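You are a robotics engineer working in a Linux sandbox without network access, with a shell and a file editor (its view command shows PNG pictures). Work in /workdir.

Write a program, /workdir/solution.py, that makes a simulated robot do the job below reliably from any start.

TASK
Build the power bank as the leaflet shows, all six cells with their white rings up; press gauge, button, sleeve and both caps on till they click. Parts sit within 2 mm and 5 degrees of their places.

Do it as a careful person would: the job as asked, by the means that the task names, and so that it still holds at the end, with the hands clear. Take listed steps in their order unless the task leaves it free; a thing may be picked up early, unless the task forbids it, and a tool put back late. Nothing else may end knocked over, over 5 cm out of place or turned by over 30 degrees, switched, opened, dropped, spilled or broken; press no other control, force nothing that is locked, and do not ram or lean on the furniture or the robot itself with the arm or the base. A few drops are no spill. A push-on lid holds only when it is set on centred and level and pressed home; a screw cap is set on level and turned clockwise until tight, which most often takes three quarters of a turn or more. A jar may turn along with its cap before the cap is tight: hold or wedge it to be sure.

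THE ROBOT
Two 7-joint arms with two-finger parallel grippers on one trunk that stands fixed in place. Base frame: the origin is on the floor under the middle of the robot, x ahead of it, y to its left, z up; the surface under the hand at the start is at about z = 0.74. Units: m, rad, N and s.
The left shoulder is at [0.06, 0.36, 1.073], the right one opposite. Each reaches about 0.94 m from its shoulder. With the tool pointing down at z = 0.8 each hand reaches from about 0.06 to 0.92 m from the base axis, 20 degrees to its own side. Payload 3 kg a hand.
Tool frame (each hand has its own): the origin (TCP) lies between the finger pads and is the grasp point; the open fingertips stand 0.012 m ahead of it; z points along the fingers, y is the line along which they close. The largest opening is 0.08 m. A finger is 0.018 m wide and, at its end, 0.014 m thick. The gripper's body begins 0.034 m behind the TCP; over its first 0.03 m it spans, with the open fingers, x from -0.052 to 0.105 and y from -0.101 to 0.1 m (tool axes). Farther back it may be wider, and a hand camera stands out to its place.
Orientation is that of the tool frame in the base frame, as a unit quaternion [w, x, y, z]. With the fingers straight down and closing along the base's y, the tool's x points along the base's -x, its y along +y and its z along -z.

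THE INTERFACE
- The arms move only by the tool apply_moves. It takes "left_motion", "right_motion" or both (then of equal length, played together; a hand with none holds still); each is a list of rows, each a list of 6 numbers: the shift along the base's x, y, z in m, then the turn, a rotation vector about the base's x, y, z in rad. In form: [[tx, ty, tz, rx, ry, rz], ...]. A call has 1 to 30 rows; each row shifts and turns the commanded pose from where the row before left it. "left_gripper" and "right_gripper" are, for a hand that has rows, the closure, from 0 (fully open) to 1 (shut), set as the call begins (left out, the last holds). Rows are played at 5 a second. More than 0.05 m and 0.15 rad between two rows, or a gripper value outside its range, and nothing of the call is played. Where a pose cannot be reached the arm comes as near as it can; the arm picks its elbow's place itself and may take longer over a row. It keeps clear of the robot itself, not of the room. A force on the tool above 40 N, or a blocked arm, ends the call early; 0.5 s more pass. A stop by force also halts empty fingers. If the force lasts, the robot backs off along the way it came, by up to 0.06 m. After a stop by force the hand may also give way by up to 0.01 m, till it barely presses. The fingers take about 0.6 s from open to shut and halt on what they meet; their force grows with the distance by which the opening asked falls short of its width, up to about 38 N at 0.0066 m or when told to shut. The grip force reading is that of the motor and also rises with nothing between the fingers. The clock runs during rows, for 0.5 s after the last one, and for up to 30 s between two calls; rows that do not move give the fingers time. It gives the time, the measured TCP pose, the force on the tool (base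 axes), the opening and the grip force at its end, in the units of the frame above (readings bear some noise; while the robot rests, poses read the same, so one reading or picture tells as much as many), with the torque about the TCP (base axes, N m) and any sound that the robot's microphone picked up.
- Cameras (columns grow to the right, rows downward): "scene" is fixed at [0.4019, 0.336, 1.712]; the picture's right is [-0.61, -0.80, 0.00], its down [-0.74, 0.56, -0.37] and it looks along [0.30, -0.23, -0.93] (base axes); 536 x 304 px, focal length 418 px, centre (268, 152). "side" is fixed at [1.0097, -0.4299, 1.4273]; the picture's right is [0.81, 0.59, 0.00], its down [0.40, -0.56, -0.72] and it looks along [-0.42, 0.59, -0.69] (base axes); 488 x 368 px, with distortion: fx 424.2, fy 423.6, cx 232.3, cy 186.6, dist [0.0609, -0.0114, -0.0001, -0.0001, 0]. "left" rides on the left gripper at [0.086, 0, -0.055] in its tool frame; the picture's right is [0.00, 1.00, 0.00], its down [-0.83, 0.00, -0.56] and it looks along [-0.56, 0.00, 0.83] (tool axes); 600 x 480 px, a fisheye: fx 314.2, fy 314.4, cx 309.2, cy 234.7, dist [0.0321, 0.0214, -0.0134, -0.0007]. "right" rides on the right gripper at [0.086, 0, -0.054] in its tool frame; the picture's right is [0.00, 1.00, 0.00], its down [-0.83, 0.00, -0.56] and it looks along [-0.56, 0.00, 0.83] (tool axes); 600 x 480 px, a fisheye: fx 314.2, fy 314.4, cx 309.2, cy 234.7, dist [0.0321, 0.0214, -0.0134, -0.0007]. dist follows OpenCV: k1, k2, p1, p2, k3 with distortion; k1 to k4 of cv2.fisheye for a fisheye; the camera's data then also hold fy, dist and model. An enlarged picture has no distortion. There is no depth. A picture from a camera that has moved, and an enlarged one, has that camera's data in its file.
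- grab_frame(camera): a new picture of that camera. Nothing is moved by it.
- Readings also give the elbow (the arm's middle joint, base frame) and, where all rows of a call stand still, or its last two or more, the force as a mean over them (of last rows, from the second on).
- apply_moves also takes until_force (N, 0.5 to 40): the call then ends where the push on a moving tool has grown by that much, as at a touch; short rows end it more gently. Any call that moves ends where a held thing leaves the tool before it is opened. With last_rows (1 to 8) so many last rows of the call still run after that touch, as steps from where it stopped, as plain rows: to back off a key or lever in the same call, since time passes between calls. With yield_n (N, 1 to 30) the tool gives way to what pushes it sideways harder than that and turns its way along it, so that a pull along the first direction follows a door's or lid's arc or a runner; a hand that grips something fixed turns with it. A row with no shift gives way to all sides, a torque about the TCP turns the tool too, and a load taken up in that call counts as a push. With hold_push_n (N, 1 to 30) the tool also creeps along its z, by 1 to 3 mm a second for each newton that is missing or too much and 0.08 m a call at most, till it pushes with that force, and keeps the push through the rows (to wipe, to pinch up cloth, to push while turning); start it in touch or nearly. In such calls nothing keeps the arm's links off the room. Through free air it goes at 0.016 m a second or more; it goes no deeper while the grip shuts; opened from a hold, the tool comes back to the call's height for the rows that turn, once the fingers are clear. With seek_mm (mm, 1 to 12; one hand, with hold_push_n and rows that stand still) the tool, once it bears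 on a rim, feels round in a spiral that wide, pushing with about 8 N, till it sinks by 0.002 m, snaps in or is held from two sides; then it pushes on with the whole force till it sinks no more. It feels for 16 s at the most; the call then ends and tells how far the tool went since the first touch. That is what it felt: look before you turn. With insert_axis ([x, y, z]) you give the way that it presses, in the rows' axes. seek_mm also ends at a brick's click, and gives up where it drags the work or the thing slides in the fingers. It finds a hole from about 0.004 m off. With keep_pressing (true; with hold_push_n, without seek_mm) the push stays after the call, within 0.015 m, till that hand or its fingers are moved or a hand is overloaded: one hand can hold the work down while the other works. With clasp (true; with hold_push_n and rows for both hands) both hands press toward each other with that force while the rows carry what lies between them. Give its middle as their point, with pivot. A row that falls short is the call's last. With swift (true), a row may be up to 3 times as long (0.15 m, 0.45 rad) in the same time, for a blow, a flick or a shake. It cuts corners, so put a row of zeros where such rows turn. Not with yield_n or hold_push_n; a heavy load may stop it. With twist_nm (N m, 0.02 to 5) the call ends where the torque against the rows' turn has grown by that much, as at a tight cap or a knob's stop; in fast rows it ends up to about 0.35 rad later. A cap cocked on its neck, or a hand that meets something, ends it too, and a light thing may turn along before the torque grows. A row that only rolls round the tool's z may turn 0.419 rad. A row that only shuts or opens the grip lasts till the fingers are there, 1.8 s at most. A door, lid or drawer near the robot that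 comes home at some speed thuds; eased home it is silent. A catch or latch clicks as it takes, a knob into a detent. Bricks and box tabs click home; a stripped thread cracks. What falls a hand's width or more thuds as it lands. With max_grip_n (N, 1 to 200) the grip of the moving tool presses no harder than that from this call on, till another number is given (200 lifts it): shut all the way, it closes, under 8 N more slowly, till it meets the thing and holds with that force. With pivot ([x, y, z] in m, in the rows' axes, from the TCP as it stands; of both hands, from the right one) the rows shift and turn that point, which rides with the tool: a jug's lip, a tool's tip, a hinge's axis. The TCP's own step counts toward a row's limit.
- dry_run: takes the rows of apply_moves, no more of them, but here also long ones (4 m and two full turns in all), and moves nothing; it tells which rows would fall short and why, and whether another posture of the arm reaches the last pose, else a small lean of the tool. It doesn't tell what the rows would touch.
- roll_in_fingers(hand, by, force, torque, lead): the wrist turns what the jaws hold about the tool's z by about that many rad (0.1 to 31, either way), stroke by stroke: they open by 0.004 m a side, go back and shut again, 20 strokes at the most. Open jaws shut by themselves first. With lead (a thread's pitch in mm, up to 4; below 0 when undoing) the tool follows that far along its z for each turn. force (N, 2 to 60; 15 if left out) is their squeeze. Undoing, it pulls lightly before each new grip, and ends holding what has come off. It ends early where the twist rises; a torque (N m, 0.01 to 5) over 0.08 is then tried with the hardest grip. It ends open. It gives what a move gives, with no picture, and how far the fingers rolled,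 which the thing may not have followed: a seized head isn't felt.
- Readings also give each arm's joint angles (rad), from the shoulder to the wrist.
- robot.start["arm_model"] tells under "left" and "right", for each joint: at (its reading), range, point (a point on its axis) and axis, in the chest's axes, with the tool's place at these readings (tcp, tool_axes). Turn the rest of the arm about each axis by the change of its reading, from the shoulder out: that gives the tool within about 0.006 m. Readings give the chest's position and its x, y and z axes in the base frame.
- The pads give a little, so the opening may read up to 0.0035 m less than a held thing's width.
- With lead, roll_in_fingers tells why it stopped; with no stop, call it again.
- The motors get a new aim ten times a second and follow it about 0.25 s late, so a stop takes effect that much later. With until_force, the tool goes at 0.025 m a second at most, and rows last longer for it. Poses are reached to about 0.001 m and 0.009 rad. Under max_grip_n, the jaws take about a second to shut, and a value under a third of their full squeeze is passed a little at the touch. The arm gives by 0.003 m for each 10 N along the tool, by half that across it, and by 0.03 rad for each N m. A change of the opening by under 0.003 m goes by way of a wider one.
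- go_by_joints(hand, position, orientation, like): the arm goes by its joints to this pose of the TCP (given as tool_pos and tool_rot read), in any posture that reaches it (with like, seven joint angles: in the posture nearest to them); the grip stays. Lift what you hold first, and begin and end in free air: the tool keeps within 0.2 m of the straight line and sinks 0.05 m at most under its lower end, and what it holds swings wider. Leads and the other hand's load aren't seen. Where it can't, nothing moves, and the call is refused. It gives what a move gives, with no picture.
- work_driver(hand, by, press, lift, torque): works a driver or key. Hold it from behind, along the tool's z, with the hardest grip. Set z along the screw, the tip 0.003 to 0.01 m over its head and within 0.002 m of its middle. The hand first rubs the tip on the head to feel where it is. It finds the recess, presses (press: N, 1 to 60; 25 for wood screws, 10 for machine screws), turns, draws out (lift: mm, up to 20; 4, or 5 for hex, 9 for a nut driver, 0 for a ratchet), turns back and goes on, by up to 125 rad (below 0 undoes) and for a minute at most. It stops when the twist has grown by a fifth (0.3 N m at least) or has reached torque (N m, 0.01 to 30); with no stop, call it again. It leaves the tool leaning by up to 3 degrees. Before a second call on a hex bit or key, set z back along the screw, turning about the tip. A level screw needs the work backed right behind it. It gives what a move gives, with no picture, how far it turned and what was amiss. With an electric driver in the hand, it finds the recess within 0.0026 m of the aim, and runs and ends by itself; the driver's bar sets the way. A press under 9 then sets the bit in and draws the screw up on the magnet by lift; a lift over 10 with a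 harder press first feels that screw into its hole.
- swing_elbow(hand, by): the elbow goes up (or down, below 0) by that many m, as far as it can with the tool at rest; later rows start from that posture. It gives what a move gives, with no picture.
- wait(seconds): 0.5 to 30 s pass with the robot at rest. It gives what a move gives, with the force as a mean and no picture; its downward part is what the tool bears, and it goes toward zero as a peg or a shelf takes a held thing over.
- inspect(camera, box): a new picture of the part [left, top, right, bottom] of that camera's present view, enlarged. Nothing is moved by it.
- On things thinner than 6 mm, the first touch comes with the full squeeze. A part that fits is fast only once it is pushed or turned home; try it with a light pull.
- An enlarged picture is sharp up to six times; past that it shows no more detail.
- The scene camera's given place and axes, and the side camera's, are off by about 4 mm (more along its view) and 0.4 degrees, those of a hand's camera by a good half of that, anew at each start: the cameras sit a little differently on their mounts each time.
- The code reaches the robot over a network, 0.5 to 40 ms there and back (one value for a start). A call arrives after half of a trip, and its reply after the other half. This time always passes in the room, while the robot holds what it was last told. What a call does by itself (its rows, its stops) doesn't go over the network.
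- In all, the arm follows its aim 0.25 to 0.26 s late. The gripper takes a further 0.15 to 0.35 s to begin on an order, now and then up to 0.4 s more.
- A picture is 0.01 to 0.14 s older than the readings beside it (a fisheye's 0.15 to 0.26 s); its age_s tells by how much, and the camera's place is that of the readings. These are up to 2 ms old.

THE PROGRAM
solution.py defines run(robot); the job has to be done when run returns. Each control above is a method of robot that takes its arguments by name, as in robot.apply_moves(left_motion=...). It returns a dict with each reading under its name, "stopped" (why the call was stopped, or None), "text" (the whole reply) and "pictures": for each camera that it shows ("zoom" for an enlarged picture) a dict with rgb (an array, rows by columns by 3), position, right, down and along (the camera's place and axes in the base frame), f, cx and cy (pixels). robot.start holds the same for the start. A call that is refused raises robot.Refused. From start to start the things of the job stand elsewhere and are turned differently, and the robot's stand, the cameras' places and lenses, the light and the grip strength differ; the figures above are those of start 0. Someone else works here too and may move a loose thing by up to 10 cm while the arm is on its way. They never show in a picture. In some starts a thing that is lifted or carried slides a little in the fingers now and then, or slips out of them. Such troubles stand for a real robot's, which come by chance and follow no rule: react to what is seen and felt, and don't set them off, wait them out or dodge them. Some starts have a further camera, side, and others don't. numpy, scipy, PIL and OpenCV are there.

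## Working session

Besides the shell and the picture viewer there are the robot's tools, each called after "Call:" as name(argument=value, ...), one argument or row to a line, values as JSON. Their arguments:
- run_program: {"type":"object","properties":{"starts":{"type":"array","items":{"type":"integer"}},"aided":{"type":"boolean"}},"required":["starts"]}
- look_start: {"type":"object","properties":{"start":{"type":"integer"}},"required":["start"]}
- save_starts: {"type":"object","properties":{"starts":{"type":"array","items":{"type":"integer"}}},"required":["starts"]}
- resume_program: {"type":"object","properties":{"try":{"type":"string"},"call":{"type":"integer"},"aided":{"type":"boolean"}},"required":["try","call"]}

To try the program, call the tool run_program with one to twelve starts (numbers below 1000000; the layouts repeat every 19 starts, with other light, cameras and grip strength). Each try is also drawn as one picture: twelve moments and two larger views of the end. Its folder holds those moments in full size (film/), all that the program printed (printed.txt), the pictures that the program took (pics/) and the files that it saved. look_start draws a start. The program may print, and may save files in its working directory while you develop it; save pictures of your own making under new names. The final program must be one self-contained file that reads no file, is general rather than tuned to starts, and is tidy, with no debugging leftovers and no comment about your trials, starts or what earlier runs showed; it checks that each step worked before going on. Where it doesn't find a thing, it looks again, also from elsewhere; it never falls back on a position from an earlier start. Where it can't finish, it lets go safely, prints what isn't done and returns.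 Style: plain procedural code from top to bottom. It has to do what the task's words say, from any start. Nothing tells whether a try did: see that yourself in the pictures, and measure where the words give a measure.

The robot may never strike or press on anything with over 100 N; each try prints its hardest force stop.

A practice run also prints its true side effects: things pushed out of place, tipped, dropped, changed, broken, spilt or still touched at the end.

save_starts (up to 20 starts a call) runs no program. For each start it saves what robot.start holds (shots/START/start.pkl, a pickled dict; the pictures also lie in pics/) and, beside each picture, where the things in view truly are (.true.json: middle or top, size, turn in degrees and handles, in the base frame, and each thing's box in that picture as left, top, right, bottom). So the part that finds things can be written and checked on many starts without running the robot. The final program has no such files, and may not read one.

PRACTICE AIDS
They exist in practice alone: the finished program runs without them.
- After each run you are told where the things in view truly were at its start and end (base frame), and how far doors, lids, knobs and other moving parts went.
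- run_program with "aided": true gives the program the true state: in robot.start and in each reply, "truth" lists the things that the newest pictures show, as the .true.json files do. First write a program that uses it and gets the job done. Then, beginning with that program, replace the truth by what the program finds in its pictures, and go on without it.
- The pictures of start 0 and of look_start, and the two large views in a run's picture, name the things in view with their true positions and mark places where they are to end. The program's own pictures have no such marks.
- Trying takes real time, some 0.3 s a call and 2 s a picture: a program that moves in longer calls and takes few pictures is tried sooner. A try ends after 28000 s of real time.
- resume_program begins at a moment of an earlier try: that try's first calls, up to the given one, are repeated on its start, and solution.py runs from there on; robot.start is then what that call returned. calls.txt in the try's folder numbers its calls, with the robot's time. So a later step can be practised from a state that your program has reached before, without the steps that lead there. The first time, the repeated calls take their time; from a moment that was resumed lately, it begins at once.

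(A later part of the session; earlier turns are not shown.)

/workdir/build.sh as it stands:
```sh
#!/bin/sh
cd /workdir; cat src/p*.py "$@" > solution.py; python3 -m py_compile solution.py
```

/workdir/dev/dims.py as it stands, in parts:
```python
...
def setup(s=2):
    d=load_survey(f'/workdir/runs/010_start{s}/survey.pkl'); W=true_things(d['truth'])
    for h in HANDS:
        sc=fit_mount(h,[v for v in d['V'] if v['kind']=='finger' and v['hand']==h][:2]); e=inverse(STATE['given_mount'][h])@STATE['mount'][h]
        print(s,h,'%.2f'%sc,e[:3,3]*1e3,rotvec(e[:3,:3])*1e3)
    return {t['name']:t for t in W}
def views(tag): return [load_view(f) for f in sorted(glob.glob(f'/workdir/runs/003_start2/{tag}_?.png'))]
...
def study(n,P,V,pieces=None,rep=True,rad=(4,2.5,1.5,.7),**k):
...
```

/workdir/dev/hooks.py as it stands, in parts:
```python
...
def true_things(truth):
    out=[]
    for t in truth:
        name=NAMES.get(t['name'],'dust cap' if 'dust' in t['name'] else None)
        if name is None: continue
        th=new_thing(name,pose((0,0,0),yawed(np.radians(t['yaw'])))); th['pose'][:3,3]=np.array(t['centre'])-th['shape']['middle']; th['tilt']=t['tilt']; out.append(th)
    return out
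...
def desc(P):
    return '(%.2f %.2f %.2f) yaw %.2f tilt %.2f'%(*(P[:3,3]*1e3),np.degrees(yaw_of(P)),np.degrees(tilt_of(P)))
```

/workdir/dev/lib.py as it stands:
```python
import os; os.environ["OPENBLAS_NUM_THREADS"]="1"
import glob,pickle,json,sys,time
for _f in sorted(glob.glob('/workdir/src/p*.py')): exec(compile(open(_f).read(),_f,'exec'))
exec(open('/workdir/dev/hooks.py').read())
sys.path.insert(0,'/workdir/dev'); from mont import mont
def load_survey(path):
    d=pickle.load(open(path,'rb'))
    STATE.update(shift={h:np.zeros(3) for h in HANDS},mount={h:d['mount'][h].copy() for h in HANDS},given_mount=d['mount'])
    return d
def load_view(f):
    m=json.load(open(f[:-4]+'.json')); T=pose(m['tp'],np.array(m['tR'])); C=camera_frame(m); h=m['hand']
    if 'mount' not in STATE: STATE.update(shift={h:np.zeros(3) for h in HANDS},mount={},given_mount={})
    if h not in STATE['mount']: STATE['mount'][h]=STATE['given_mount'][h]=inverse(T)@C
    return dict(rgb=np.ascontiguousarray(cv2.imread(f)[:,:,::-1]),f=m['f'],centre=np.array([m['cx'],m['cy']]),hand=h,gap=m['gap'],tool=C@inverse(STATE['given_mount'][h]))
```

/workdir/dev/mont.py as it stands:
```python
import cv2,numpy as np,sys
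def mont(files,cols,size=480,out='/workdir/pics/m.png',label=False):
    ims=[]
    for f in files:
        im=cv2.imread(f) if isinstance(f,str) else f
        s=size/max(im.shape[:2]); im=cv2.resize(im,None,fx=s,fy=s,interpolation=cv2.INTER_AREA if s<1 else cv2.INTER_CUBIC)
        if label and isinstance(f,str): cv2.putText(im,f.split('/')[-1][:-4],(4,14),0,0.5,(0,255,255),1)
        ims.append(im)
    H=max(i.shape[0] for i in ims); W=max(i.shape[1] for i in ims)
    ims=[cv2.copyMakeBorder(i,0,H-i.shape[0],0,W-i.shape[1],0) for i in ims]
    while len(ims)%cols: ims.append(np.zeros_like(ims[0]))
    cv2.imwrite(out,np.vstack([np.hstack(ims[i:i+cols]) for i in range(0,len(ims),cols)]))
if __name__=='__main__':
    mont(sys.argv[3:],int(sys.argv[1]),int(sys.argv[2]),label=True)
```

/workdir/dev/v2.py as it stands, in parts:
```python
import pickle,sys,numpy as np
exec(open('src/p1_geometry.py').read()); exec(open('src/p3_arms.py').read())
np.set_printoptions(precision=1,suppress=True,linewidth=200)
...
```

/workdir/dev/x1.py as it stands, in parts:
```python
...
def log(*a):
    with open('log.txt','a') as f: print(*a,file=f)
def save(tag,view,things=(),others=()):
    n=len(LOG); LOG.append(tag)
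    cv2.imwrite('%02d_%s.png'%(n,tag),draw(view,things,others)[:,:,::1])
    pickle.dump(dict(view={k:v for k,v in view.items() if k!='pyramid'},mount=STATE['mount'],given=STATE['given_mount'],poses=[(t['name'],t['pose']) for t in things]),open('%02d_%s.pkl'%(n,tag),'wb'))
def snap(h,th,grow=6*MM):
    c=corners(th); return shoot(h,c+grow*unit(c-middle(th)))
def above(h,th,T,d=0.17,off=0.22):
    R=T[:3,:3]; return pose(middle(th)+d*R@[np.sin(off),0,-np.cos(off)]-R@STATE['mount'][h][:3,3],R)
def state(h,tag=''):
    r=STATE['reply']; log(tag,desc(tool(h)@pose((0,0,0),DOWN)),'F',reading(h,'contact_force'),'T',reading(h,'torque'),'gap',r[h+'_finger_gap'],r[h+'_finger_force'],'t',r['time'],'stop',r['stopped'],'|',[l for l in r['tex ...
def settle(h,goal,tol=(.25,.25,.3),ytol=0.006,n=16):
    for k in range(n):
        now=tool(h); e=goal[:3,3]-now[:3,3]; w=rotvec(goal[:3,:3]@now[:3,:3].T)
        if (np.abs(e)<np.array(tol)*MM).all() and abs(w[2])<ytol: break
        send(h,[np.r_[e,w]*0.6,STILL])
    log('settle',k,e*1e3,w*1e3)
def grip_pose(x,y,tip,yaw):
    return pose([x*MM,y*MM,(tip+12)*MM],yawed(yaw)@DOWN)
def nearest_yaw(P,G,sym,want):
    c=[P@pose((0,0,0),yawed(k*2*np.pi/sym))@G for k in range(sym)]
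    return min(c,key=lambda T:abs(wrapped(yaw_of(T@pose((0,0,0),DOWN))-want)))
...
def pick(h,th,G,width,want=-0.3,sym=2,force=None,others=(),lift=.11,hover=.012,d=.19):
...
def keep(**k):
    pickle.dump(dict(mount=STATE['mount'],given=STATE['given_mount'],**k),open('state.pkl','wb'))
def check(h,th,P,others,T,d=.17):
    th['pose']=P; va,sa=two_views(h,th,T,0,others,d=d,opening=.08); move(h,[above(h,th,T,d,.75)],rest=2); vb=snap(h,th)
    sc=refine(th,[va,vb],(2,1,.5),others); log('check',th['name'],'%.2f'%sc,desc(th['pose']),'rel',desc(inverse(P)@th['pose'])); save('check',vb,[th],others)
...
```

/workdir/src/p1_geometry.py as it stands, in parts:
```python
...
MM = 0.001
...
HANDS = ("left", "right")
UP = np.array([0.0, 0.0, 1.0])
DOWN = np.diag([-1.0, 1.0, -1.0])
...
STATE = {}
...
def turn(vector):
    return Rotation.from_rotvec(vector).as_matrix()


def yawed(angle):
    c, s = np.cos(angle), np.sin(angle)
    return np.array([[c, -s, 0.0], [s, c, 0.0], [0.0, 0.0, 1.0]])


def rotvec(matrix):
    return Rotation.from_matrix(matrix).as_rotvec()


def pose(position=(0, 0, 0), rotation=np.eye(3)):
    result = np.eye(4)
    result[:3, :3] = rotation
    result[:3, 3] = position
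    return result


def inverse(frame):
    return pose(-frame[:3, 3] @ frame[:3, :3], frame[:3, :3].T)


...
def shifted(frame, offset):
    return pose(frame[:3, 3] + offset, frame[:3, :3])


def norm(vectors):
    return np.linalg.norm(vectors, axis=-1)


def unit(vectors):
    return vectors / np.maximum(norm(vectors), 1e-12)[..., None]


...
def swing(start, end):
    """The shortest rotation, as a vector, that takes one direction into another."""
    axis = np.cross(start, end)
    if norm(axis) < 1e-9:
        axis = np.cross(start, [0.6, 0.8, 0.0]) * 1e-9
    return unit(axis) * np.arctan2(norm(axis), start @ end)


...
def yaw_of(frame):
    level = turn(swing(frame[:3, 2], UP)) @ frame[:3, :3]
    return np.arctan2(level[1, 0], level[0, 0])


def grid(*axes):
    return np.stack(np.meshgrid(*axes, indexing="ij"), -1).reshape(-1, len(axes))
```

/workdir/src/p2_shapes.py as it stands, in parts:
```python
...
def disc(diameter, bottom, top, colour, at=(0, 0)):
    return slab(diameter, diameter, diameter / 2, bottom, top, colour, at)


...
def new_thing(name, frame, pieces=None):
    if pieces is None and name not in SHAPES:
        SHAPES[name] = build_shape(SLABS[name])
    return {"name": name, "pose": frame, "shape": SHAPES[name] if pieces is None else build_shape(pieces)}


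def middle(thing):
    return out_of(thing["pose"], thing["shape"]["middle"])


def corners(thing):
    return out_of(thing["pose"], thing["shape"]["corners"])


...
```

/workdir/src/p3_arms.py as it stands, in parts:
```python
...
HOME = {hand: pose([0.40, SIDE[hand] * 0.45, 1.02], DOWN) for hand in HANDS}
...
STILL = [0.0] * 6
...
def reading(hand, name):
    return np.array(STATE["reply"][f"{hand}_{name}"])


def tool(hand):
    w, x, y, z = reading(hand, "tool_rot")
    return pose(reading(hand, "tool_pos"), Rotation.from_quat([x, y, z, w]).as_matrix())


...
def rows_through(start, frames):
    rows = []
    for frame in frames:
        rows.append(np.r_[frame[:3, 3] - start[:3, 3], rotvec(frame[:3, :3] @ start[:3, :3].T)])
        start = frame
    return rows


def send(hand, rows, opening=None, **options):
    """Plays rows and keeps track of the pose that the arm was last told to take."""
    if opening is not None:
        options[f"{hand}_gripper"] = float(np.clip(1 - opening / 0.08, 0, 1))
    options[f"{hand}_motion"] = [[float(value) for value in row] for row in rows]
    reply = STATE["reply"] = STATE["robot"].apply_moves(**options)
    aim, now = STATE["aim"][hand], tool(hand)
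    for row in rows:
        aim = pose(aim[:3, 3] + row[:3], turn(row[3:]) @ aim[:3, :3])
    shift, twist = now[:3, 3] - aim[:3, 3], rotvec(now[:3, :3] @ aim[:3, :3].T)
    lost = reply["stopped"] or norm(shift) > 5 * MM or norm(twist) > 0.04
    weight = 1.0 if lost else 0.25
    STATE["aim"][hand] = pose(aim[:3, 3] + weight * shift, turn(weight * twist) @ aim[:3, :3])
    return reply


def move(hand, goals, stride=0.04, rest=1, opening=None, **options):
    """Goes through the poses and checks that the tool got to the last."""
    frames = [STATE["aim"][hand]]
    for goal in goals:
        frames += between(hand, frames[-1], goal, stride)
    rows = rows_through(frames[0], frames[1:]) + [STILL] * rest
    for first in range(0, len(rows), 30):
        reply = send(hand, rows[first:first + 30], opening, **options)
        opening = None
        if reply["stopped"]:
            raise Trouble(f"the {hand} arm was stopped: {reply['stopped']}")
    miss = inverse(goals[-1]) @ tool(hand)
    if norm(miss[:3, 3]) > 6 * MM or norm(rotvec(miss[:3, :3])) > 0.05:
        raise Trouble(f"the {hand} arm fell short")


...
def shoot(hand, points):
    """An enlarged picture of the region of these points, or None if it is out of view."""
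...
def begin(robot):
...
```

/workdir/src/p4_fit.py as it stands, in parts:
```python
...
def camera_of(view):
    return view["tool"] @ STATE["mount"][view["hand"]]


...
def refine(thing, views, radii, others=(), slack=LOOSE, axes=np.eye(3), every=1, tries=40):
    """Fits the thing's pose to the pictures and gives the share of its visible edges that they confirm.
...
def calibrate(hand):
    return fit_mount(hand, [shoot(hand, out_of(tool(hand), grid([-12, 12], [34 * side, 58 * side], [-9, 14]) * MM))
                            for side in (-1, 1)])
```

```bash
cd /workdir && python3 - <<'EOF'
s=open('src/p3_arms.py').read()
old=s[s.index("    aim, now = STATE[\"aim\"][hand], tool(hand)"):s.index("def move(")]
new='''    now, aims = tool(hand), [STATE["aim"][hand]]
    for row in np.repeat(np.array(rows) / 10, 10, 0):
        aims.append(pose(aims[-1][:3, 3] + row[:3], turn(row[3:]) @ aims[-1][:3, :3]))
    aim = min(aims[::-1], key=lambda each: norm(each[:3, 3] - now[:3, 3])) if reply["stopped"] else aims[-1]
    shift, twist = now[:3, 3] - aim[:3, 3], rotvec(now[:3, :3] @ aim[:3, :3].T)
    weight = 1.0 if norm(shift) > 5 * MM or norm(twist) > 0.04 or "hold_push_n" in options else 0.25
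    STATE["aim"][hand] = pose(aim[:3, 3] + weight * shift, turn(weight * twist) @ aim[:3, :3])
    return reply


'''
open('src/p3_arms.py','w').write(s.replace(old,new))
EOF
cat >> dev/x1.py <<'EOF'
def peck(h,mouth,depth,play=(.35,.35),doubt=.6,n=30,force=3,round_=False):
    spots=grid(np.arange(-30,31),np.arange(-30,31))*0.1
    belief=np.exp(-np.sum(spots**2,1)/2/doubt**2)+0.01*np.exp(-norm(spots))
    level=0.0
    for k in range(n):
        best=spots[np.argmax(cv2.GaussianBlur(belief.reshape(61,61),(0,0),4))]
        top=shifted(mouth,[*best*MM,level+1.8*MM]); A=STATE['aim'][h]
        rows=rows_through(A,[shifted(A,[0,0,max(0,top[2,3]-A[2,3])]),top,top])+[[0,0,-.8*MM,0,0,0]]*int(round((depth+level+1.8*MM)/.8/MM))+[STILL]*2
        r=send(h,rows,until_force=force); e=(tool(h)[:3,3]-mouth[:3,3])/MM
        log('  peck',k,best,e,rotvec(tool(h)[:3,:3]@mouth[:3,:3].T)*1e3,reading(h,'contact_force'),reading(h,'torque'),'stop' if r['stopped'] else 'free',r['time'],r['text'][r['text'].find('sound'):][:60] if 'sound' in r['text'] else '')
        if not r['stopped'] or e[2]<-min(2.2,depth/MM-.5): return k+1
        level=e[2]*MM
        belief*=1-0.8*np.exp(-np.sum(((spots-e[:2])/play)**2,1)/2)
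    return 0
def follow(things,th,old):
    D=th['pose']@inverse(old)
    for t in things:
        if t is not th: t['pose']=D@t['pose']
def aim2(h,th,g,base,seat,hover,group=(),sym=2,want=-0.3,d=.19):
    old=base['pose']; others=[t for t in group if t is not base]
    goal=lambda: nearest_yaw(base['pose']@seat,inverse(g),sym,want)
    z=goal()[2,3]+hover+.01; A=above(h,base,goal(),d); A[2,3]=max(A[2,3],z+.075*(th['name']=='cell'))
    move(h,[shifted(tool(h),[0,0,max(0,A[2,3]-tool(h)[2,3])]),shifted(A,[0,0,max(0,tool(h)[2,3]-A[2,3])]),A],rest=2); th['pose']=tool(h)@g; va=snap(h,base,8*MM)
    sa=refine(base,[va],(4,2,1,.5),[th]+others,slack=[3*MM,3*MM,.5*MM,.003,.003,.05],tries=100); Pa=base['pose']; follow(group,base,old); old=Pa; save('above',va,[base],[th,base]+others)
    T=goal(); move(h,[shifted(T,[0,0,tool(h)[2,3]-T[2,3]]),shifted(T,[0,0,hover])],rest=2); th['pose']=tool(h)@g
    c=np.vstack([corners(th),corners(base)]); vb=shoot(h,c+6*MM*unit(c-c.mean(0))); th['pose']=vb['tool']@g
    sh=refine(th,[vb],(1.5,.7,.3),group,slack=[.5*MM,.3*MM,.3*MM,.01,.02,.01],axes=tool(h)[:3,:3]); g2=inverse(vb['tool'])@th['pose']
    sb=refine(base,[vb],(1.5,.7,.3),[th]+others,slack=[1*MM,1*MM,.3*MM,.002,.002,.02]); follow(group,base,old)
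    log('aim',base['name'],'%.2f %.2f'%(sa,sb),desc(Pa),'|',desc(base['pose']),'held %.2f'%sh,(g2[:3,3]-g[:3,3])*1e3); save('hover',vb,[base,th],[base,th,*others])
    g[:]=g2
    return goal()
def upright(P): return pose(P[:3,3],yawed(yaw_of(P)))
def leave(h,opening,lift=.09):
    send(h,[STILL]*5,opening=opening); move(h,[shifted(tool(h),[0,0,lift])])
EOF
cat > dev/e10.py <<'EOF'
def run(robot):
    begin(robot); h='left'; W=true_things(robot.start['truth']); T={t['name']:t for t in W}
    for k in HANDS: move(k,[HOME[k]],rest=2); log('cal',calibrate(k))
    foot,green,grey=T['foot'],T['green'],T['grey']
    g=pick(h,green,grip_pose(0,0,-0.3,np.pi/2),44*MM)
    goal=aim2(h,green,g,foot,pose([0,0,10.9*MM]),.012,[foot])
    settle(h,goal,(.2,.2,.6)); state(h,'at')
    send(h,[STILL]*5,opening=52*MM); state(h,'open')
    check(h,green,foot['pose']@pose([0,0,3*MM]),[foot],goal)
    g=pick(h,grey,grip_pose(0,0,6.5,np.pi/2),44*MM)
    goal=aim2(h,grey,g,foot,pose([0,0,10*MM]),.008,[foot,green])
    log('PECKS',peck(h,goal,4.5*MM)); grey['pose']=upright(tool(h)@g); grey['pose'][2,3]=foot['pose'][2,3]+4.9*MM; leave(h,52*MM); group=[foot,green,grey]
    cells=[t for t in W if t['name']=='cell']
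    for c,(x,y,yaw,off) in zip(cells,[(10.5,0,0,0),(-10.5,0,0,0),(10.5,21,90,0),(10.5,-21,90,0),(-10.5,21,-45,5),(-10.5,-21,45,5)]):
        S=pose([x*MM,y*MM,11.6*MM],yawed(np.radians(yaw)))
        want=-.3; Tm=nearest_yaw(grey['pose']@S,grip_pose(0,0,49,0),2,want); ty=yaw_of(Tm@pose((0,0,0),DOWN))
        away=(Tm[:3,3]-middle(grey)); sg=np.sign(away@yawed(ty)[:,0]); c['pose']=pose(c['pose'][:3,3],yawed(ty))
        g=pick(h,c,grip_pose(off*sg,0,49,0),18*MM,want=ty,sym=1,d=.2)
        P=pose((0,0,0),yawed(ty))@pose((0,0,0),DOWN)@g; R=turn(swing(P[:3,2],UP)); g[:3,:3]=(pose((0,0,0),DOWN).T@pose((0,0,0),yawed(-ty))@pose((0,0,0),R.T@yawed(ty)))[:3,:3]
        S=pose([x*MM,y*MM,11.6*MM],yawed(ty-yaw_of(grey['pose'])))
        goal=aim2(h,c,g,grey,S,.008,group,sym=1)
        log('PECKS',peck(h,goal,7*MM)); save('in',snap(h,c),[]); c['pose']=grey['pose']@pose([x*MM,y*MM,2*MM]); group.append(c); leave(h,24*MM,.1)
        keep(poses=[(t['name'],t['pose']) for t in W])
EOF
./build.sh dev/hooks.py dev/x1.py dev/e10.py
```

```text
(no output)
```

Call:
run_program(
  starts=[18],
  aided=true,
)

```text
start 18: the program ran to its end; ended at 272 s after 199 calls; force stops 0; side effects: none; picture: runs/013_start18/film.png
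truly, at the start (base frame, m): case foot middle [0.773, 0.153, 0.745], turned -111.0 degrees; green contact board middle [0.785, 0.255, 0.755], turned -90.0 degrees; grey cell spacer middle [0.743, 0.33, 0.751], turned -24.0 degrees; red cell spacer middle [0.826, 0.44, 0.753], turned -108.0 degrees; round cell middle [0.562, 0.258, 0.772], turned 128.0 degrees; round cell middle [0.62, 0.133, 0.772], turned -61.0 degrees; round cell middle [0.716, 0.483, 0.772], turned -161.0 degrees; round cell middle [0.635, 0.222, 0.777], turned -122.0 degrees; round cell middle [0.643, 0.263, 0.777], turned -5.0 degrees; round cell middle [0.703, 0.43, 0.777], turned 36.0 degrees; yellow contact board middle [0.647, 0.039, 0.755], turned -93.0 degrees; blue power board middle [0.624, -0.093, 0.751], turned 136.0 degrees; charge gauge middle [0.555, 0.016, 0.745], turned -175.0 degrees; orange button middle [0.686, 0.138, 0.745], turned -93.0 degrees; case sleeve middle [0.75, -0.162, 0.785], turned -179.0 degrees; top cap middle [0.736, 0.002, 0.749], turned -129.0 degrees
truly, at the end (base frame, m): case foot middle [0.776, 0.153, 0.745], turned -110.0 degrees; green contact board middle [0.777, 0.153, 0.745], turned -110.0 degrees; grey cell spacer middle [0.777, 0.153, 0.751], turned -110.0 degrees; red cell spacer middle [0.826, 0.44, 0.753], turned -108.0 degrees; round cell middle [0.773, 0.144, 0.779], turned 124.0 degrees; round cell middle [0.781, 0.163, 0.779], turned -60.0 degrees; round cell middle [0.793, 0.136, 0.779], turned -161.0 degrees; round cell middle [0.754, 0.151, 0.779], turned -121.0 degrees; round cell middle [0.8, 0.156, 0.779], turned -7.0 degrees; round cell middle [0.761, 0.171, 0.779], turned 35.0 degrees; yellow contact board middle [0.647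, 0.039, 0.755], turned -93.0 degrees; blue power board middle [0.624, -0.093, 0.751], turned 136.0 degrees; charge gauge middle [0.555, 0.016, 0.745], turned -175.0 degrees; orange button middle [0.686, 0.138, 0.745], turned -93.0 degrees; case sleeve middle [0.75, -0.162, 0.785], turned -179.0 degrees; top cap middle [0.736, 0.002, 0.749], turned -129.0 degrees
```

```bash
cd /workdir; grep -v "^before\|^gripped\|^settle" runs/013_start18/log.txt | cut -c1-190; ls runs/013_start18/*.png | tail -9
```

```text
cal 0.8338440746197573
cal 0.9553100940585136
pick green 0.94 0.58 0.64 (785.89 254.76 752.55) yaw -89.85 tilt 0.36 | (785.79 254.85 753.27) yaw -89.85 tilt 0.03 | (786.32 255.04 752.80) yaw -89.85 tilt 0.35
held 0.68 [ 0.21  0.   11.63] [ 0.03  0.01 11.18] [-2.58 -4.75 -0.35]
aim foot 0.70 0.55 (773.52 153.05 739.53) yaw -110.41 tilt 0.19 | (773.39 152.87 740.11) yaw -110.37 tilt 0.22 held 0.66 [-0.21  0.01  0.14]
at (773.30 152.70 762.50) yaw -20.28 tilt 0.26 F [0.4 0.  0.6] T [ 0.01 -0.01  0.02] gap 0.0421 36.2 t 32.1 stop None | []
open (773.30 152.60 762.50) yaw -20.28 tilt 0.26 F [-0.6 -0.3  0. ] T [-0.01  0.01 -0.02] gap 0.0525 0.1 t 34.0 stop None | []
check green 0.60 (774.10 153.18 743.00) yaw -110.24 tilt 0.15 rel (-0.55 0.56 -0.12) yaw 0.12 tilt 0.23
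pick grey 0.73 0.47 0.65 (743.93 329.48 745.23) yaw -24.26 tilt 0.18 | (743.96 329.66 744.60) yaw -24.21 tilt 0.46 | (743.53 329.13 745.10) yaw -24.15 tilt 0.05
held 0.63 [ 0.2  0.  18.3] [ 0.18  0.03 16.93] [-5.44  8.09 -1.6 ]
aim foot 0.67 0.50 (773.60 153.29 739.91) yaw -110.42 tilt 0.26 | (773.38 153.07 740.10) yaw -110.25 tilt 0.38 held 0.72 [ 0.03 -0.02 -0.03]
  peck 0 [0. 0.] [-0.17  0.97 -0.1 ] [-4.94 -3.63 -2.63] [-0.3 -0.2 -0.7] [-0.01 -0.05 -0.04] stop 61.5 
  peck 1 [ 0.  -0.1] [ 0.13 -0.63 -4.4 ] [ 3.29 -3.07 -2.61] [ 0.1 -0.7  0.7] [0.01 0.   0.01] free 64.7 
PECKS 2
pick cell 0.79 0.55 0.64 (562.64 257.46 741.46) yaw 68.78 tilt 0.55 | (562.56 257.25 739.80) yaw 68.96 tilt 0.42 | (562.37 256.55 740.10) yaw 68.87 tilt 0.19
held 0.50 [ 0.28  0.   60.8 ] [ 1.71  1.16 60.58] [-23.31  50.57   2.45]
aim grey 0.80 0.74 (774.50 152.20 745.61) yaw -110.37 tilt 0.05 | (774.18 151.91 745.82) yaw -110.40 tilt 0.11 held 0.52 [-0.14 -0.11  0.11]
  peck 0 [0. 0.] [ 0.3  -0.34 -2.29] [ 1.45 -0.54  1.87] [ 0.1 -0.1 -0.1] [-0.03  0.01 -0.01] stop 91.8 
PECKS 1
pick cell 0.78 0.53 0.58 (620.39 131.97 742.02) yaw 69.00 tilt 0.47 | (620.34 131.74 741.60) yaw 69.10 tilt 0.15 | (620.24 131.17 740.93) yaw 69.56 tilt 0.17
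held 0.56 [-0.03  0.   61.3 ] [ 0.13  1.14 61.56] [-20.14   2.02   0.43]
aim grey 0.77 0.71 (774.46 151.84 745.35) yaw -110.30 tilt 0.15 | (774.64 152.55 745.56) yaw -110.29 tilt 0.17 held 0.49 [1.92 0.63 0.86]
  peck 0 [0. 0.] [ 0.7  -0.05 -0.17] [0.66 0.48 0.78] [-0.7  0.4 -0.3] [0.05 0.   0.01] stop 113.4 
  peck 1 [-0.1  0. ] [1.5  0.15 0.03] [0.66 0.48 0.78] [ 0.  -0.6  1. ] [-0.03 -0.05  0.  ] stop 115.7 
  peck 2 [-0.1  0. ] [-0.1   1.25 -0.17] [0.66 0.48 0.78] [-0.2 -0.8  0.1] [ 0.01  0.04 -0.02] stop 118.2 
  peck 3 [-0.2  0. ] [-0.3   1.05 -0.07] [0.66 0.48 0.78] [-0.2  0.7 -0.4] [ 0.01  0.01 -0.03] stop 120.0 
  peck 4 [-0.1 -0.1] [-0.6   0.15 -0.57] [0.66 0.48 0.78] [ 0.6 -0.4  0. ] [0.03 0.   0.01] stop 121.8 
  peck 5 [ 0.  -0.2] [-0.4   0.15 -0.57] [0.66 0.48 0.78] [0.9 0.1 0.8] [0.01 0.02 0.  ] stop 124.3 
  peck 6 [ 0.1 -0.3] [ 0.6   0.15 -0.07] [0.66 0.48 0.78] [-0.1 -0.3 -0.2] [-0.02  0.   -0.01] stop 126.1 
  peck 7 [ 0.  -0.5] [ 0.9  -1.15 -0.07] [0.66 0.48 0.78] [-0.6 -0.3  0.7] [ 0.01 -0.04  0.01] stop 128.4 
  peck 8 [ 0.  -0.4] [-0.   -1.15 -0.17] [0.66 0.48 0.78] [ 0.3 -0.1  0.1] [-0.02 -0.02 -0.01] stop 130.7 
  peck 9 [ 0.  -0.3] [-0.2  -0.15 -0.27] [0.66 0.48 0.78] [ 0.9 -0.4  0.3] [ 0.02  0.01 -0.01] stop 133.1 
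  peck 10 [ 0.1 -0.4] [ 1.7  -0.85 -0.17] [0.66 0.48 0.78] [ 0.2 -0.4  0.6] [ 0.03 -0.02 -0.03] stop 135.1 
  peck 11 [ 0.1 -0.4] [ 0.6  -0.65 -0.27] [-0.8  -0.56 -6.48] [-0.5 -0.9 -0.6] [-0.02  0.    0.  ] stop 136.8 
  peck 12 [0.2 0.4] [-0.5   1.05 -0.37] [ 0.84  0.58 -6.42] [ 0.2 -0.9  0.2] [-0.02  0.   -0.02] stop 139.6 
  peck 13 [-0.3 -0.5] [-0.9  -0.95 -1.27] [-0.98 -0.66  0.72] [-0.4 -1.1 -0.1] [ 0.03 -0.01  0.02] stop 141.9 
  peck 14 [0.2 0.4] [ 0.3   0.25 -0.27] [-2.62 -1.81  0.67] [-0.1  0.6 -0.9] [0.02 0.01 0.02] stop 144.1 
  peck 15 [-0.2 -0.5] [-0.9  -0.85 -1.77] [-2.62 -1.81  0.67] [0.3 0.9 0. ] [-0.03  0.03 -0.01] stop 146.8 
  peck 16 [-0.1 -0.5] [-0.6  -0.75 -1.57] [-0.98 -0.66  0.72] [-0.3 -0.6 -0.3] [ 0.01  0.04 -0.02] stop 149.1 
  peck 17 [0.4 0.6] [-0.    0.85 -0.37] [-2.62 -1.81  0.67] [-0.6 -0.4 -0.5] [ 0.02  0.   -0.01] stop 151.3 
  peck 18 [ 0.1 -0.4] [ 0.2   0.15 -0.37] [-2.62 -1.81  0.67] [0.7 0.  0. ] [0.   0.02 0.02] stop 153.7 
  peck 19 [ 0.  -0.5] [-0.   -0.75 -0.97] [-0.98 -0.66  0.72] [-0.9  0.3  0.7] [ 0.01  0.04 -0.03] stop 155.7 
  peck 20 [-1.   0.2] [-0.8  -1.05 -2.27] [-2.62 -1.81  0.67] [-0.6  0.9 -1.1] [ 0.02  0.01 -0.02] stop 158.1 
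PECKS 21
pick cell 0.76 0.58 0.66 (715.50 482.88 741.70) yaw -20.36 tilt 0.21 | (715.39 482.88 739.94) yaw -20.46 tilt 0.17 | (714.90 483.01 740.32) yaw -21.99 tilt 0.23
held 0.58 [-0.52  0.   60.96] [-0.14 -0.39 60.41] [  5.13 -10.63  -0.23]
aim grey 0.79 0.72 (774.09 153.74 745.43) yaw -110.49 tilt 0.23 | (775.18 153.41 745.47) yaw -110.46 tilt 0.25 held 0.60 [-0.46  0.02  0.21]
  peck 0 [0. 0.] [ 0.83  0.2  -7.38] [-1.98 -3.7  -0.79] [-0.2 -0.4 -1. ] [-0.02  0.01 -0.02] free 187.0 
PECKS 1
pick cell 0.75 0.53 0.64 (634.36 222.50 746.08) yaw -20.50 tilt 0.21 | (634.47 222.49 744.98) yaw -20.93 tilt 0.14 | (634.44 222.57 745.03) yaw -19.88 tilt 0.16
held 0.59 [ 0.11  0.   60.82] [-0.51 -0.83 60.64] [  9.4  -12.27  -1.07]
aim grey 0.79 0.69 (775.92 153.41 746.02) yaw -109.97 tilt 0.19 | (775.75 153.28 745.47) yaw -110.02 tilt 0.21 held 0.59 [ 0.44  0.08 -0.27]
  peck 0 [0. 0.] [ 0.13 -0.18 -1.79] [-3.06  1.13 -2.26] [-0.2  0.3 -1. ] [-0.01  0.    0.02] stop 208.6 
  peck 1 [-0.2  0.2] [ 0.13  0.82 -6.89] [-3.06  1.13 -2.26] [ 0.  -0.4 -0.3] [-0.03 -0.01 -0.01] free 211.9 
PECKS 2
pick cell 0.73 0.43 0.57 (643.06 262.48 745.90) yaw 24.91 tilt 0.42 | (642.78 262.38 745.18) yaw 25.01 tilt 0.38 | (642.86 262.55 745.08) yaw 24.54 tilt 0.41
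held 0.45 [ 4.65  0.   60.9 ] [ 5.    0.86 60.72] [-12.99   7.51   1.17]
aim grey 0.67 0.71 (776.61 152.98 745.95) yaw -110.14 tilt 0.16 | (776.88 152.45 745.74) yaw -110.17 tilt 0.12 held 0.60 [1.14 0.04 0.44]
  peck 0 [0. 0.] [-1.27  0.32 -2.64] [-3.43 -0.06 -2.01] [ 0.3 -0.3 -0.2] [ 0.01 -0.02  0.  ] stop 233.7 
PECKS 1
pick cell 0.74 0.45 0.63 (703.44 431.03 746.35) yaw -64.23 tilt 0.24 | (703.37 431.13 744.43) yaw -64.32 tilt 0.18 | (703.08 431.51 744.88) yaw -67.73 tilt 0.49
held 0.60 [-4.83  0.   61.  ] [-5.3  -1.12 59.95] [ 15.66 -12.46  -2.83]
aim grey 0.74 0.55 (776.38 153.79 746.23) yaw -109.98 tilt 0.04 | (776.53 153.93 745.32) yaw -110.18 tilt 0.07 held 0.65 [ 0.77  0.01 -0.21]
  peck 0 [0. 0.] [-0.03 -0.59 -1.12] [ 5.08  3.05 -1.17] [-0.3  0.8  0.1] [0.02 0.08 0.  ] stop 258.6 
  peck 1 [0.  0.2] [-0.13 -0.39 -1.42] [-2.15  2.92 -0.15] [-0.9  0.3  0.1] [0.02 0.01 0.07] stop 260.9 
  peck 2 [0.1 0.3] [ 0.47 -0.09 -1.32] [-4.43  6.76 -1.22] [-2.4  0.2  0.9] [0.02 0.14 0.01] stop 263.0 
  peck 3 [-0.2  0.4] [ 0.27  0.51 -1.82] [-2.13  2.92 -1.22] [-0.4  0.3 -1. ] [ 0.02 -0.02  0.  ] stop 265.2 
  peck 4 [-0.4  0.3] [-0.33  0.91 -7.62] [-3.07 -5.98 -1.28] [-0.2 -0.3 -0.7] [-0.04  0.01 -0.01] free 268.6 
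PECKS 5
runs/013_start18/31_above.png
runs/013_start18/32_hover.png
runs/013_start18/33_in.png
runs/013_start18/34_pick.png
runs/013_start18/35_held.png
runs/013_start18/36_above.png
runs/013_start18/37_hover.png
runs/013_start18/38_in.png
runs/013_start18/film.png
```

```bash
cd /workdir/runs/013_start18 && ls *.png | tr '\n' ' '; cd /workdir; python3 dev/mont.py 3 500 runs/013_start18/{10_held,12_hover,15_held,17_hover,18_in,38_in}.png
```

```text
00_pick.png 01_held.png 02_above.png 03_hover.png 04_check.png 05_pick.png 06_held.png 07_above.png 08_hover.png 09_pick.png 10_held.png 11_above.png 12_hover.png 13_in.png 14_pick.png 15_held.png 16_above.png 17_hover.png 18_in.png 19_pick.png 20_held.png 21_above.png 22_hover.png 23_in.png 24_pick.png 25_held.png 26_above.png 27_hover.png 28_in.png 29_pick.png 30_held.png 31_above.png 32_hover.png 33_in.png 34_pick.png 35_held.png 36_above.png 37_hover.png 38_in.png film.png 
```

View /workdir/pics/m.png

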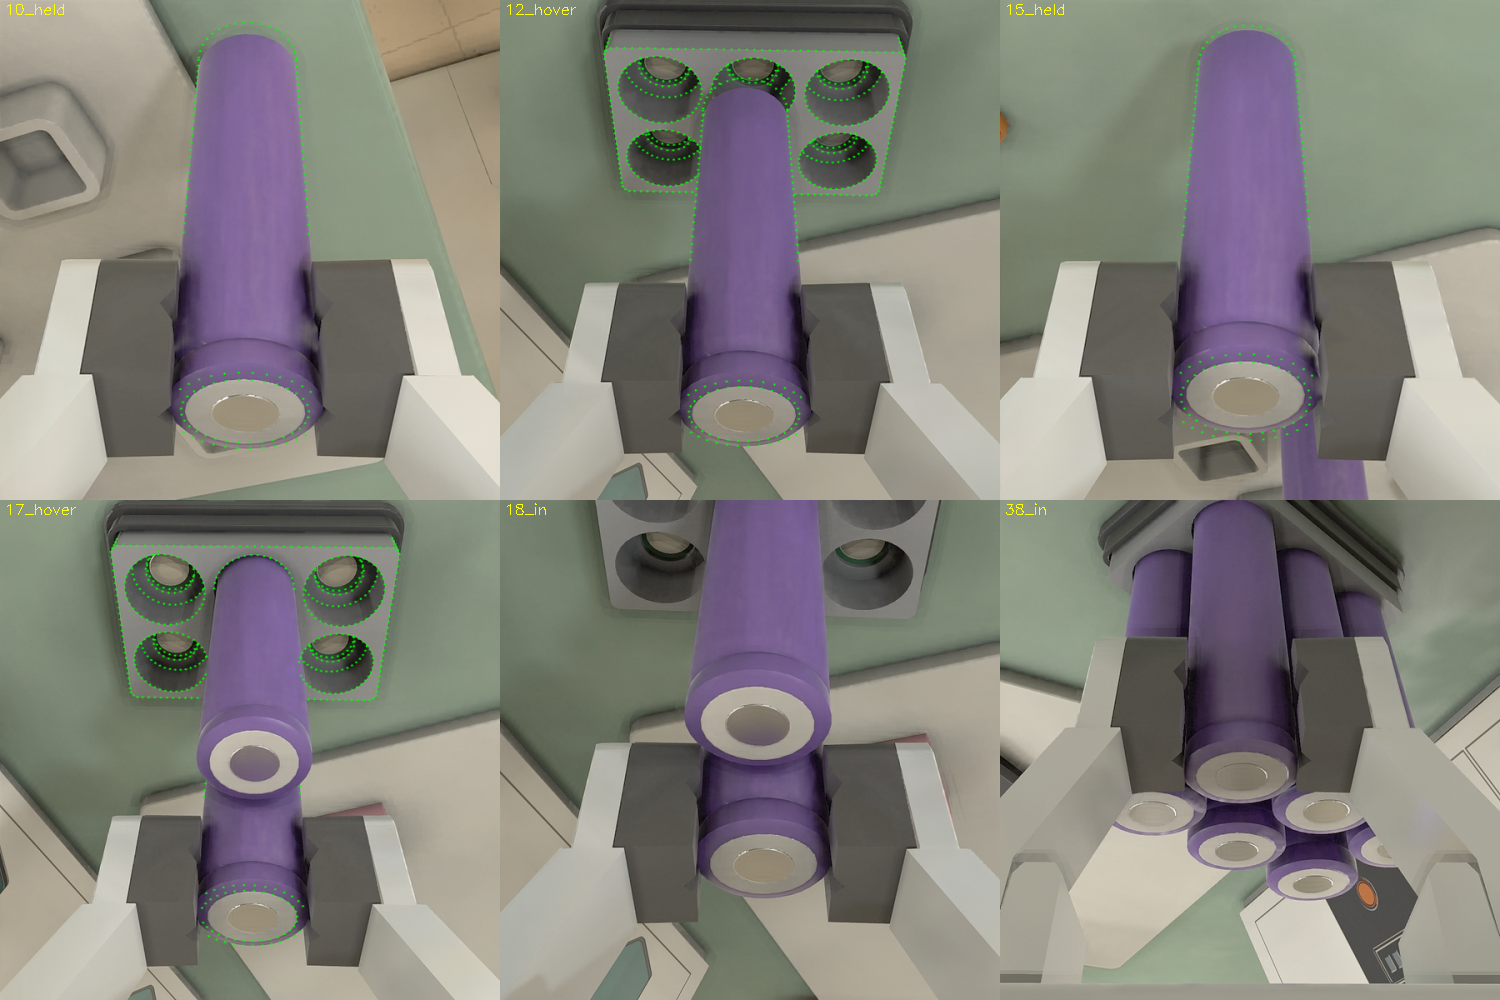

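```bash
cd /workdir; cat dev/dims.py; python3 dev/mont.py 4 400 runs/003_start2/cell_{0,1,2,3}.png runs/003_start2/dust_{0,1,2,3}.png runs/003_start2/holder_{0,1}.png runs/003_start2/sleeve_{0,1}.png
```

```text
exec(open('/workdir/dev/lib.py').read())
def setup(s=2):
    d=load_survey(f'/workdir/runs/010_start{s}/survey.pkl'); W=true_things(d['truth'])
    for h in HANDS:
        sc=fit_mount(h,[v for v in d['V'] if v['kind']=='finger' and v['hand']==h][:2]); e=inverse(STATE['given_mount'][h])@STATE['mount'][h]
        print(s,h,'%.2f'%sc,e[:3,3]*1e3,rotvec(e[:3,:3])*1e3)
    return {t['name']:t for t in W}
def views(tag): return [load_view(f) for f in sorted(glob.glob(f'/workdir/runs/003_start2/{tag}_?.png'))]
def rim_scan(TV,pieces,z,rng=0.6,zr=1.0,others=(),round_=False):
    data=[]
    for th,v in TV:
        for pc in pieces:
            p,n=outline(pc,0.6 if pc[2]>15 else 0.25); P=np.c_[p,np.full(len(p),z)]*MM; N=np.c_[n,0*n[:,0]]
            sgn=1 if pc[7] else -1
            up=1 if z>=pc[6] or not pc[7] else 0.3
            ok=in_sight(v,out_of(th['pose'],P+.3*MM*(sgn*N+UP*up)),[th,*others])
            if ok.sum(): data.append((th,v,P[ok],N[ok]))
    D=grid(np.arange(-rng,rng+.01,.05),np.arange(-rng,rng+.01,.05),np.arange(-zr,zr+.01,.1))
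    if round_: D=D[np.abs(D[:,0]-D[:,1])<1e-6]
    tot=np.zeros(len(D)); cnt=0
    for th,v,P,N in data:
        m=np.stack([P,np.c_[-N[:,1],N[:,0],N[:,2]]],1); loc,px,nr=edge_lines(th['pose'],m,v)
        J=np.stack([((edge_lines(th['pose'],m+np.stack([e*1e-4,0*e],1),v)[1]-px)*nr).sum(1)*10 for e in (N*[1,0,0],N*[0,1,0],0*N+UP)],1)
        s=np.arange(-40,40.01,.25); pr=sample(v,px[:,None]+s[:,None]*nr[:,None]); sl=np.sqrt(np.minimum(norm((pr[:,4:]-pr[:,:-4])/pr[:,120:200].mean(1,keepdims=True)@EDGE_MIX),.8))
        for i in range(0,len(P),50):
            b=np.clip((D@J[i:i+50].T+39.5)*4+.5,0,sl.shape[1]-1).astype(int); tot+=sl[np.arange(i,min(i+50,len(P))),b].sum(1)
        cnt+=len(P)
    if not cnt: return 'unseen'
    k=tot.argmax(); pc=pieces[0]
    return '%.2f x %.2f z %.2f (q %.2f, n %d)'%(pc[2]+2*D[k,0],pc[3]+2*D[k,1],z+D[k,2],tot[k]/cnt,cnt)
def report(TV,pieces,**k):
    groups={}
    for pc in pieces: groups.setdefault(pc[2:],[]).append(pc)
    for key,g in groups.items():
        print('  ',key,' | '.join(rim_scan(TV,g,z,round_=key[0]==key[1],**k) for z in (key[3:5] if key[4]-key[3]>.6 else key[4:5])))
def study(n,P,V,pieces=None,rep=True,rad=(4,2.5,1.5,.7),**k):
    pieces=pieces or SLABS[n]; th=new_thing(n,P,pieces)
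    sc=refine(th,V,rad,slack=[3*MM,3*MM,1*MM,.01,.01,.05],tries=150); TV=[]; scs=[]
    for v in V:
        c=dict(th); scs.append(refine(c,[v],(1,.5,.3),slack=[.5*MM]*3+[.004]*3)); TV.append((c,v))
    print(n,V[0]['hand'],'%.2f'%sc,desc(th['pose']),np.array(scs),np.array([norm(middle(c)-middle(th)) for c,v in TV])*1e3)
    if rep: report(TV,pieces,**k)
    return [draw(v,[c]) for c,v in TV]
```

View /workdir/pics/m.png

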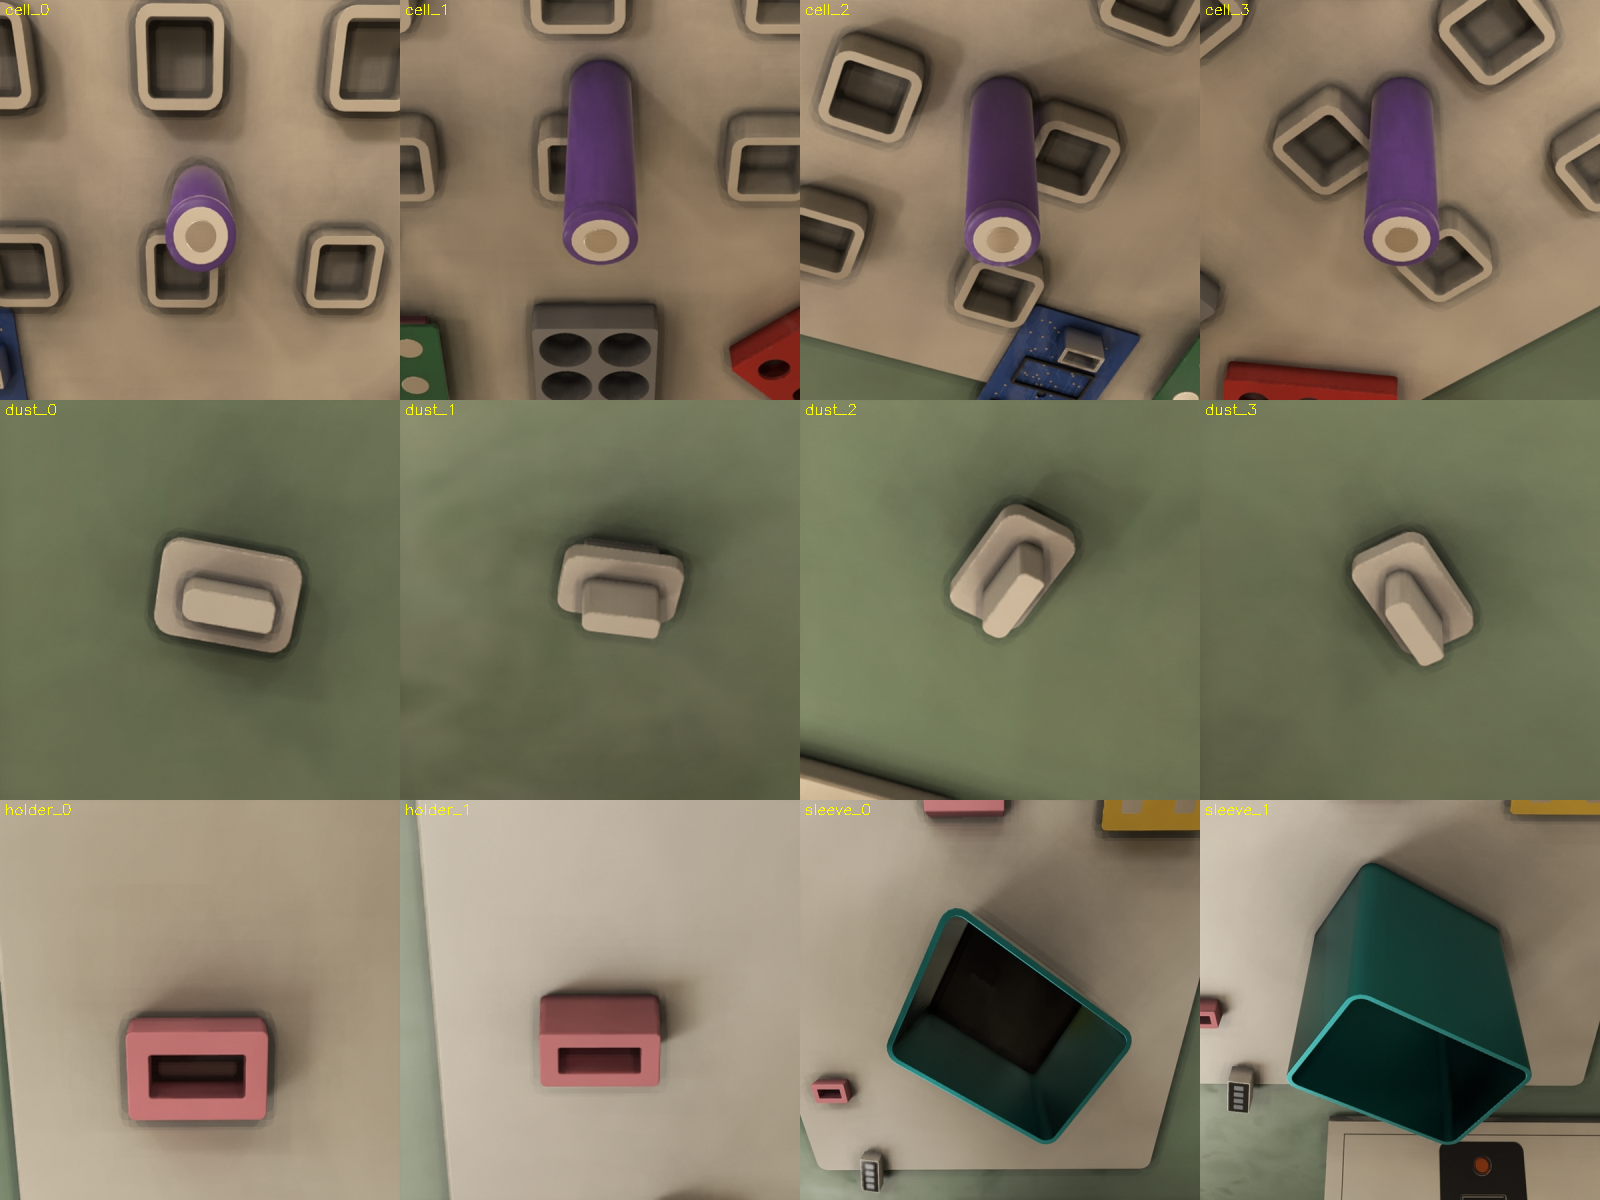

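```bash
cd /workdir; grep -oh '{"name": "[a-zA-Z ]*dust[^}]*}' shots/*/pics/*.true.json | head -3; cat > dev/d2.py <<'EOF'
exec(open('/workdir/dev/dims.py').read())
T=setup(2); ims=[]
V=views('cell')
P=pose([.655,.334,.745])
pc=[disc(18.1,0,64,'purple'),disc(14,64,64.5,'white'),disc(7.4,64.5,65,'metal')]
ims+=study('cell',P,V,pc,rng=.6,zr=1.0)
ims+=study('sleeve',T['sleeve']['pose'],views('sleeve'))[:2]
V=views('dust')
# triangulate picture centres
A=np.zeros((3,3));b=np.zeros(3)
for v,p in zip(V,[(228,205),(221,212),(211,192),(221,212)]):
    C=camera_of(v); d=unit(C[:3,:3]@np.r_[(np.array(p)*1.5-v['centre'])/v['f'],1]); M=np.eye(3)-np.outer(d,d); A+=M; b+=M@C[:3,3]
X=np.linalg.solve(A,b); print(X)
best=[]
for yaw in np.arange(0,180,15):
    th=new_thing('dust cap',pose([X[0],X[1],.74],yawed(np.radians(yaw)))); best.append((refine(th,V,(4,2,1)),yaw,th['pose']))
P=max(best,key=lambda b:b[0])[2]
ims+=study('dust cap',P,V,rng=.8,zr=1.5)
for i,im in enumerate(ims): cv2.imwrite('/tmp/i%d.png'%i,im)
EOF
python3 dev/d2.py; python3 dev/mont.py 4 400 /tmp/i{0,1,4,5,6,7,8,9}.png
```

```text
{"name": "dust cap", "centre": [0.636, -0.09, 0.753], "size": [0.019, 0.012, 0.017], "yaw": 66.0, "tilt": 0, "foot_top_z": [0.745, 0.762], "box": [68, 276, 79, 287]}
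{"name": "dust cap", "centre": [0.636, -0.09, 0.753], "size": [0.019, 0.012, 0.017], "yaw": 66.0, "tilt": 0, "foot_top_z": [0.745, 0.762], "box": [243, 128, 263, 145]}
{"name": "dust cap", "centre": [0.636, -0.09, 0.753], "size": [0.019, 0.012, 0.017], "yaw": 66.0, "tilt": 0, "foot_top_z": [0.745, 0.762], "box": [395, 137, 403, 142]}
2 left 0.89 [-0.66  2.76  0.5 ] [-0.02  5.12 -0.15]
2 right 0.80 [-2.17 -2.05  1.57] [ 1.2  -2.7   3.79]
cell left 0.36 (656.39 334.52 745.32) yaw -0.06 tilt 0.35 [0.7  0.61 0.64 0.12] [1.24 1.4  1.31 1.06]
   (18.1, 18.1, 9.05, 0, 64, 'purple') 17.60 x 17.60 z -0.10 (q 0.27, n 207) | 18.20 x 18.20 z 63.80 (q 0.35, n 384)
   (14, 14, 7.0, 64, 64.5, 'white') 13.90 x 13.90 z 64.60 (q 0.46, n 704)
   (7.4, 7.4, 3.7, 64.5, 65, 'metal') 8.00 x 8.00 z 64.60 (q 0.23, n 384)
sleeve right 0.54 (734.10 -15.52 745.62) yaw -31.99 tilt 0.23 [0.93 0.93 0.8  0.87] [1.29 0.52 1.66 0.62]
   (52.3, 73.3, 6.2, 0, 80, 'teal') 52.30 x 73.10 z -0.20 (q 0.52, n 716) | 52.30 x 73.30 z 80.00 (q 0.60, n 1616)
   (48.75, 69.85, 3.8, 0, 80, None) 48.05 x 69.55 z -0.00 (q 0.33, n 612) | 48.75 x 69.75 z 79.90 (q 0.63, n 1544)
[0.61 0.14 0.75]
dust cap left 0.43 (612.76 138.42 740.32) yaw 80.92 tilt 0.30 [0.57 0.39 0.27 0.4 ] [0.44 0.18 1.45 1.06]
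   (12, 4.6, 0.5, 0, 7, 'white') 13.30 x 3.00 z 1.40 (q 0.39, n 110) | unseen
   (18.9, 12.6, 2.7, 7, 9, 'white') 19.10 x 11.80 z 6.70 (q 0.41, n 231) | 18.90 x 12.00 z 9.40 (q 0.34, n 365)
   (11.9, 4, 1.3, 9, 17.5, 'white') 11.90 x 3.90 z 10.30 (q 0.27, n 270) | 12.00 x 3.90 z 17.50 (q 0.34, n 488)
```

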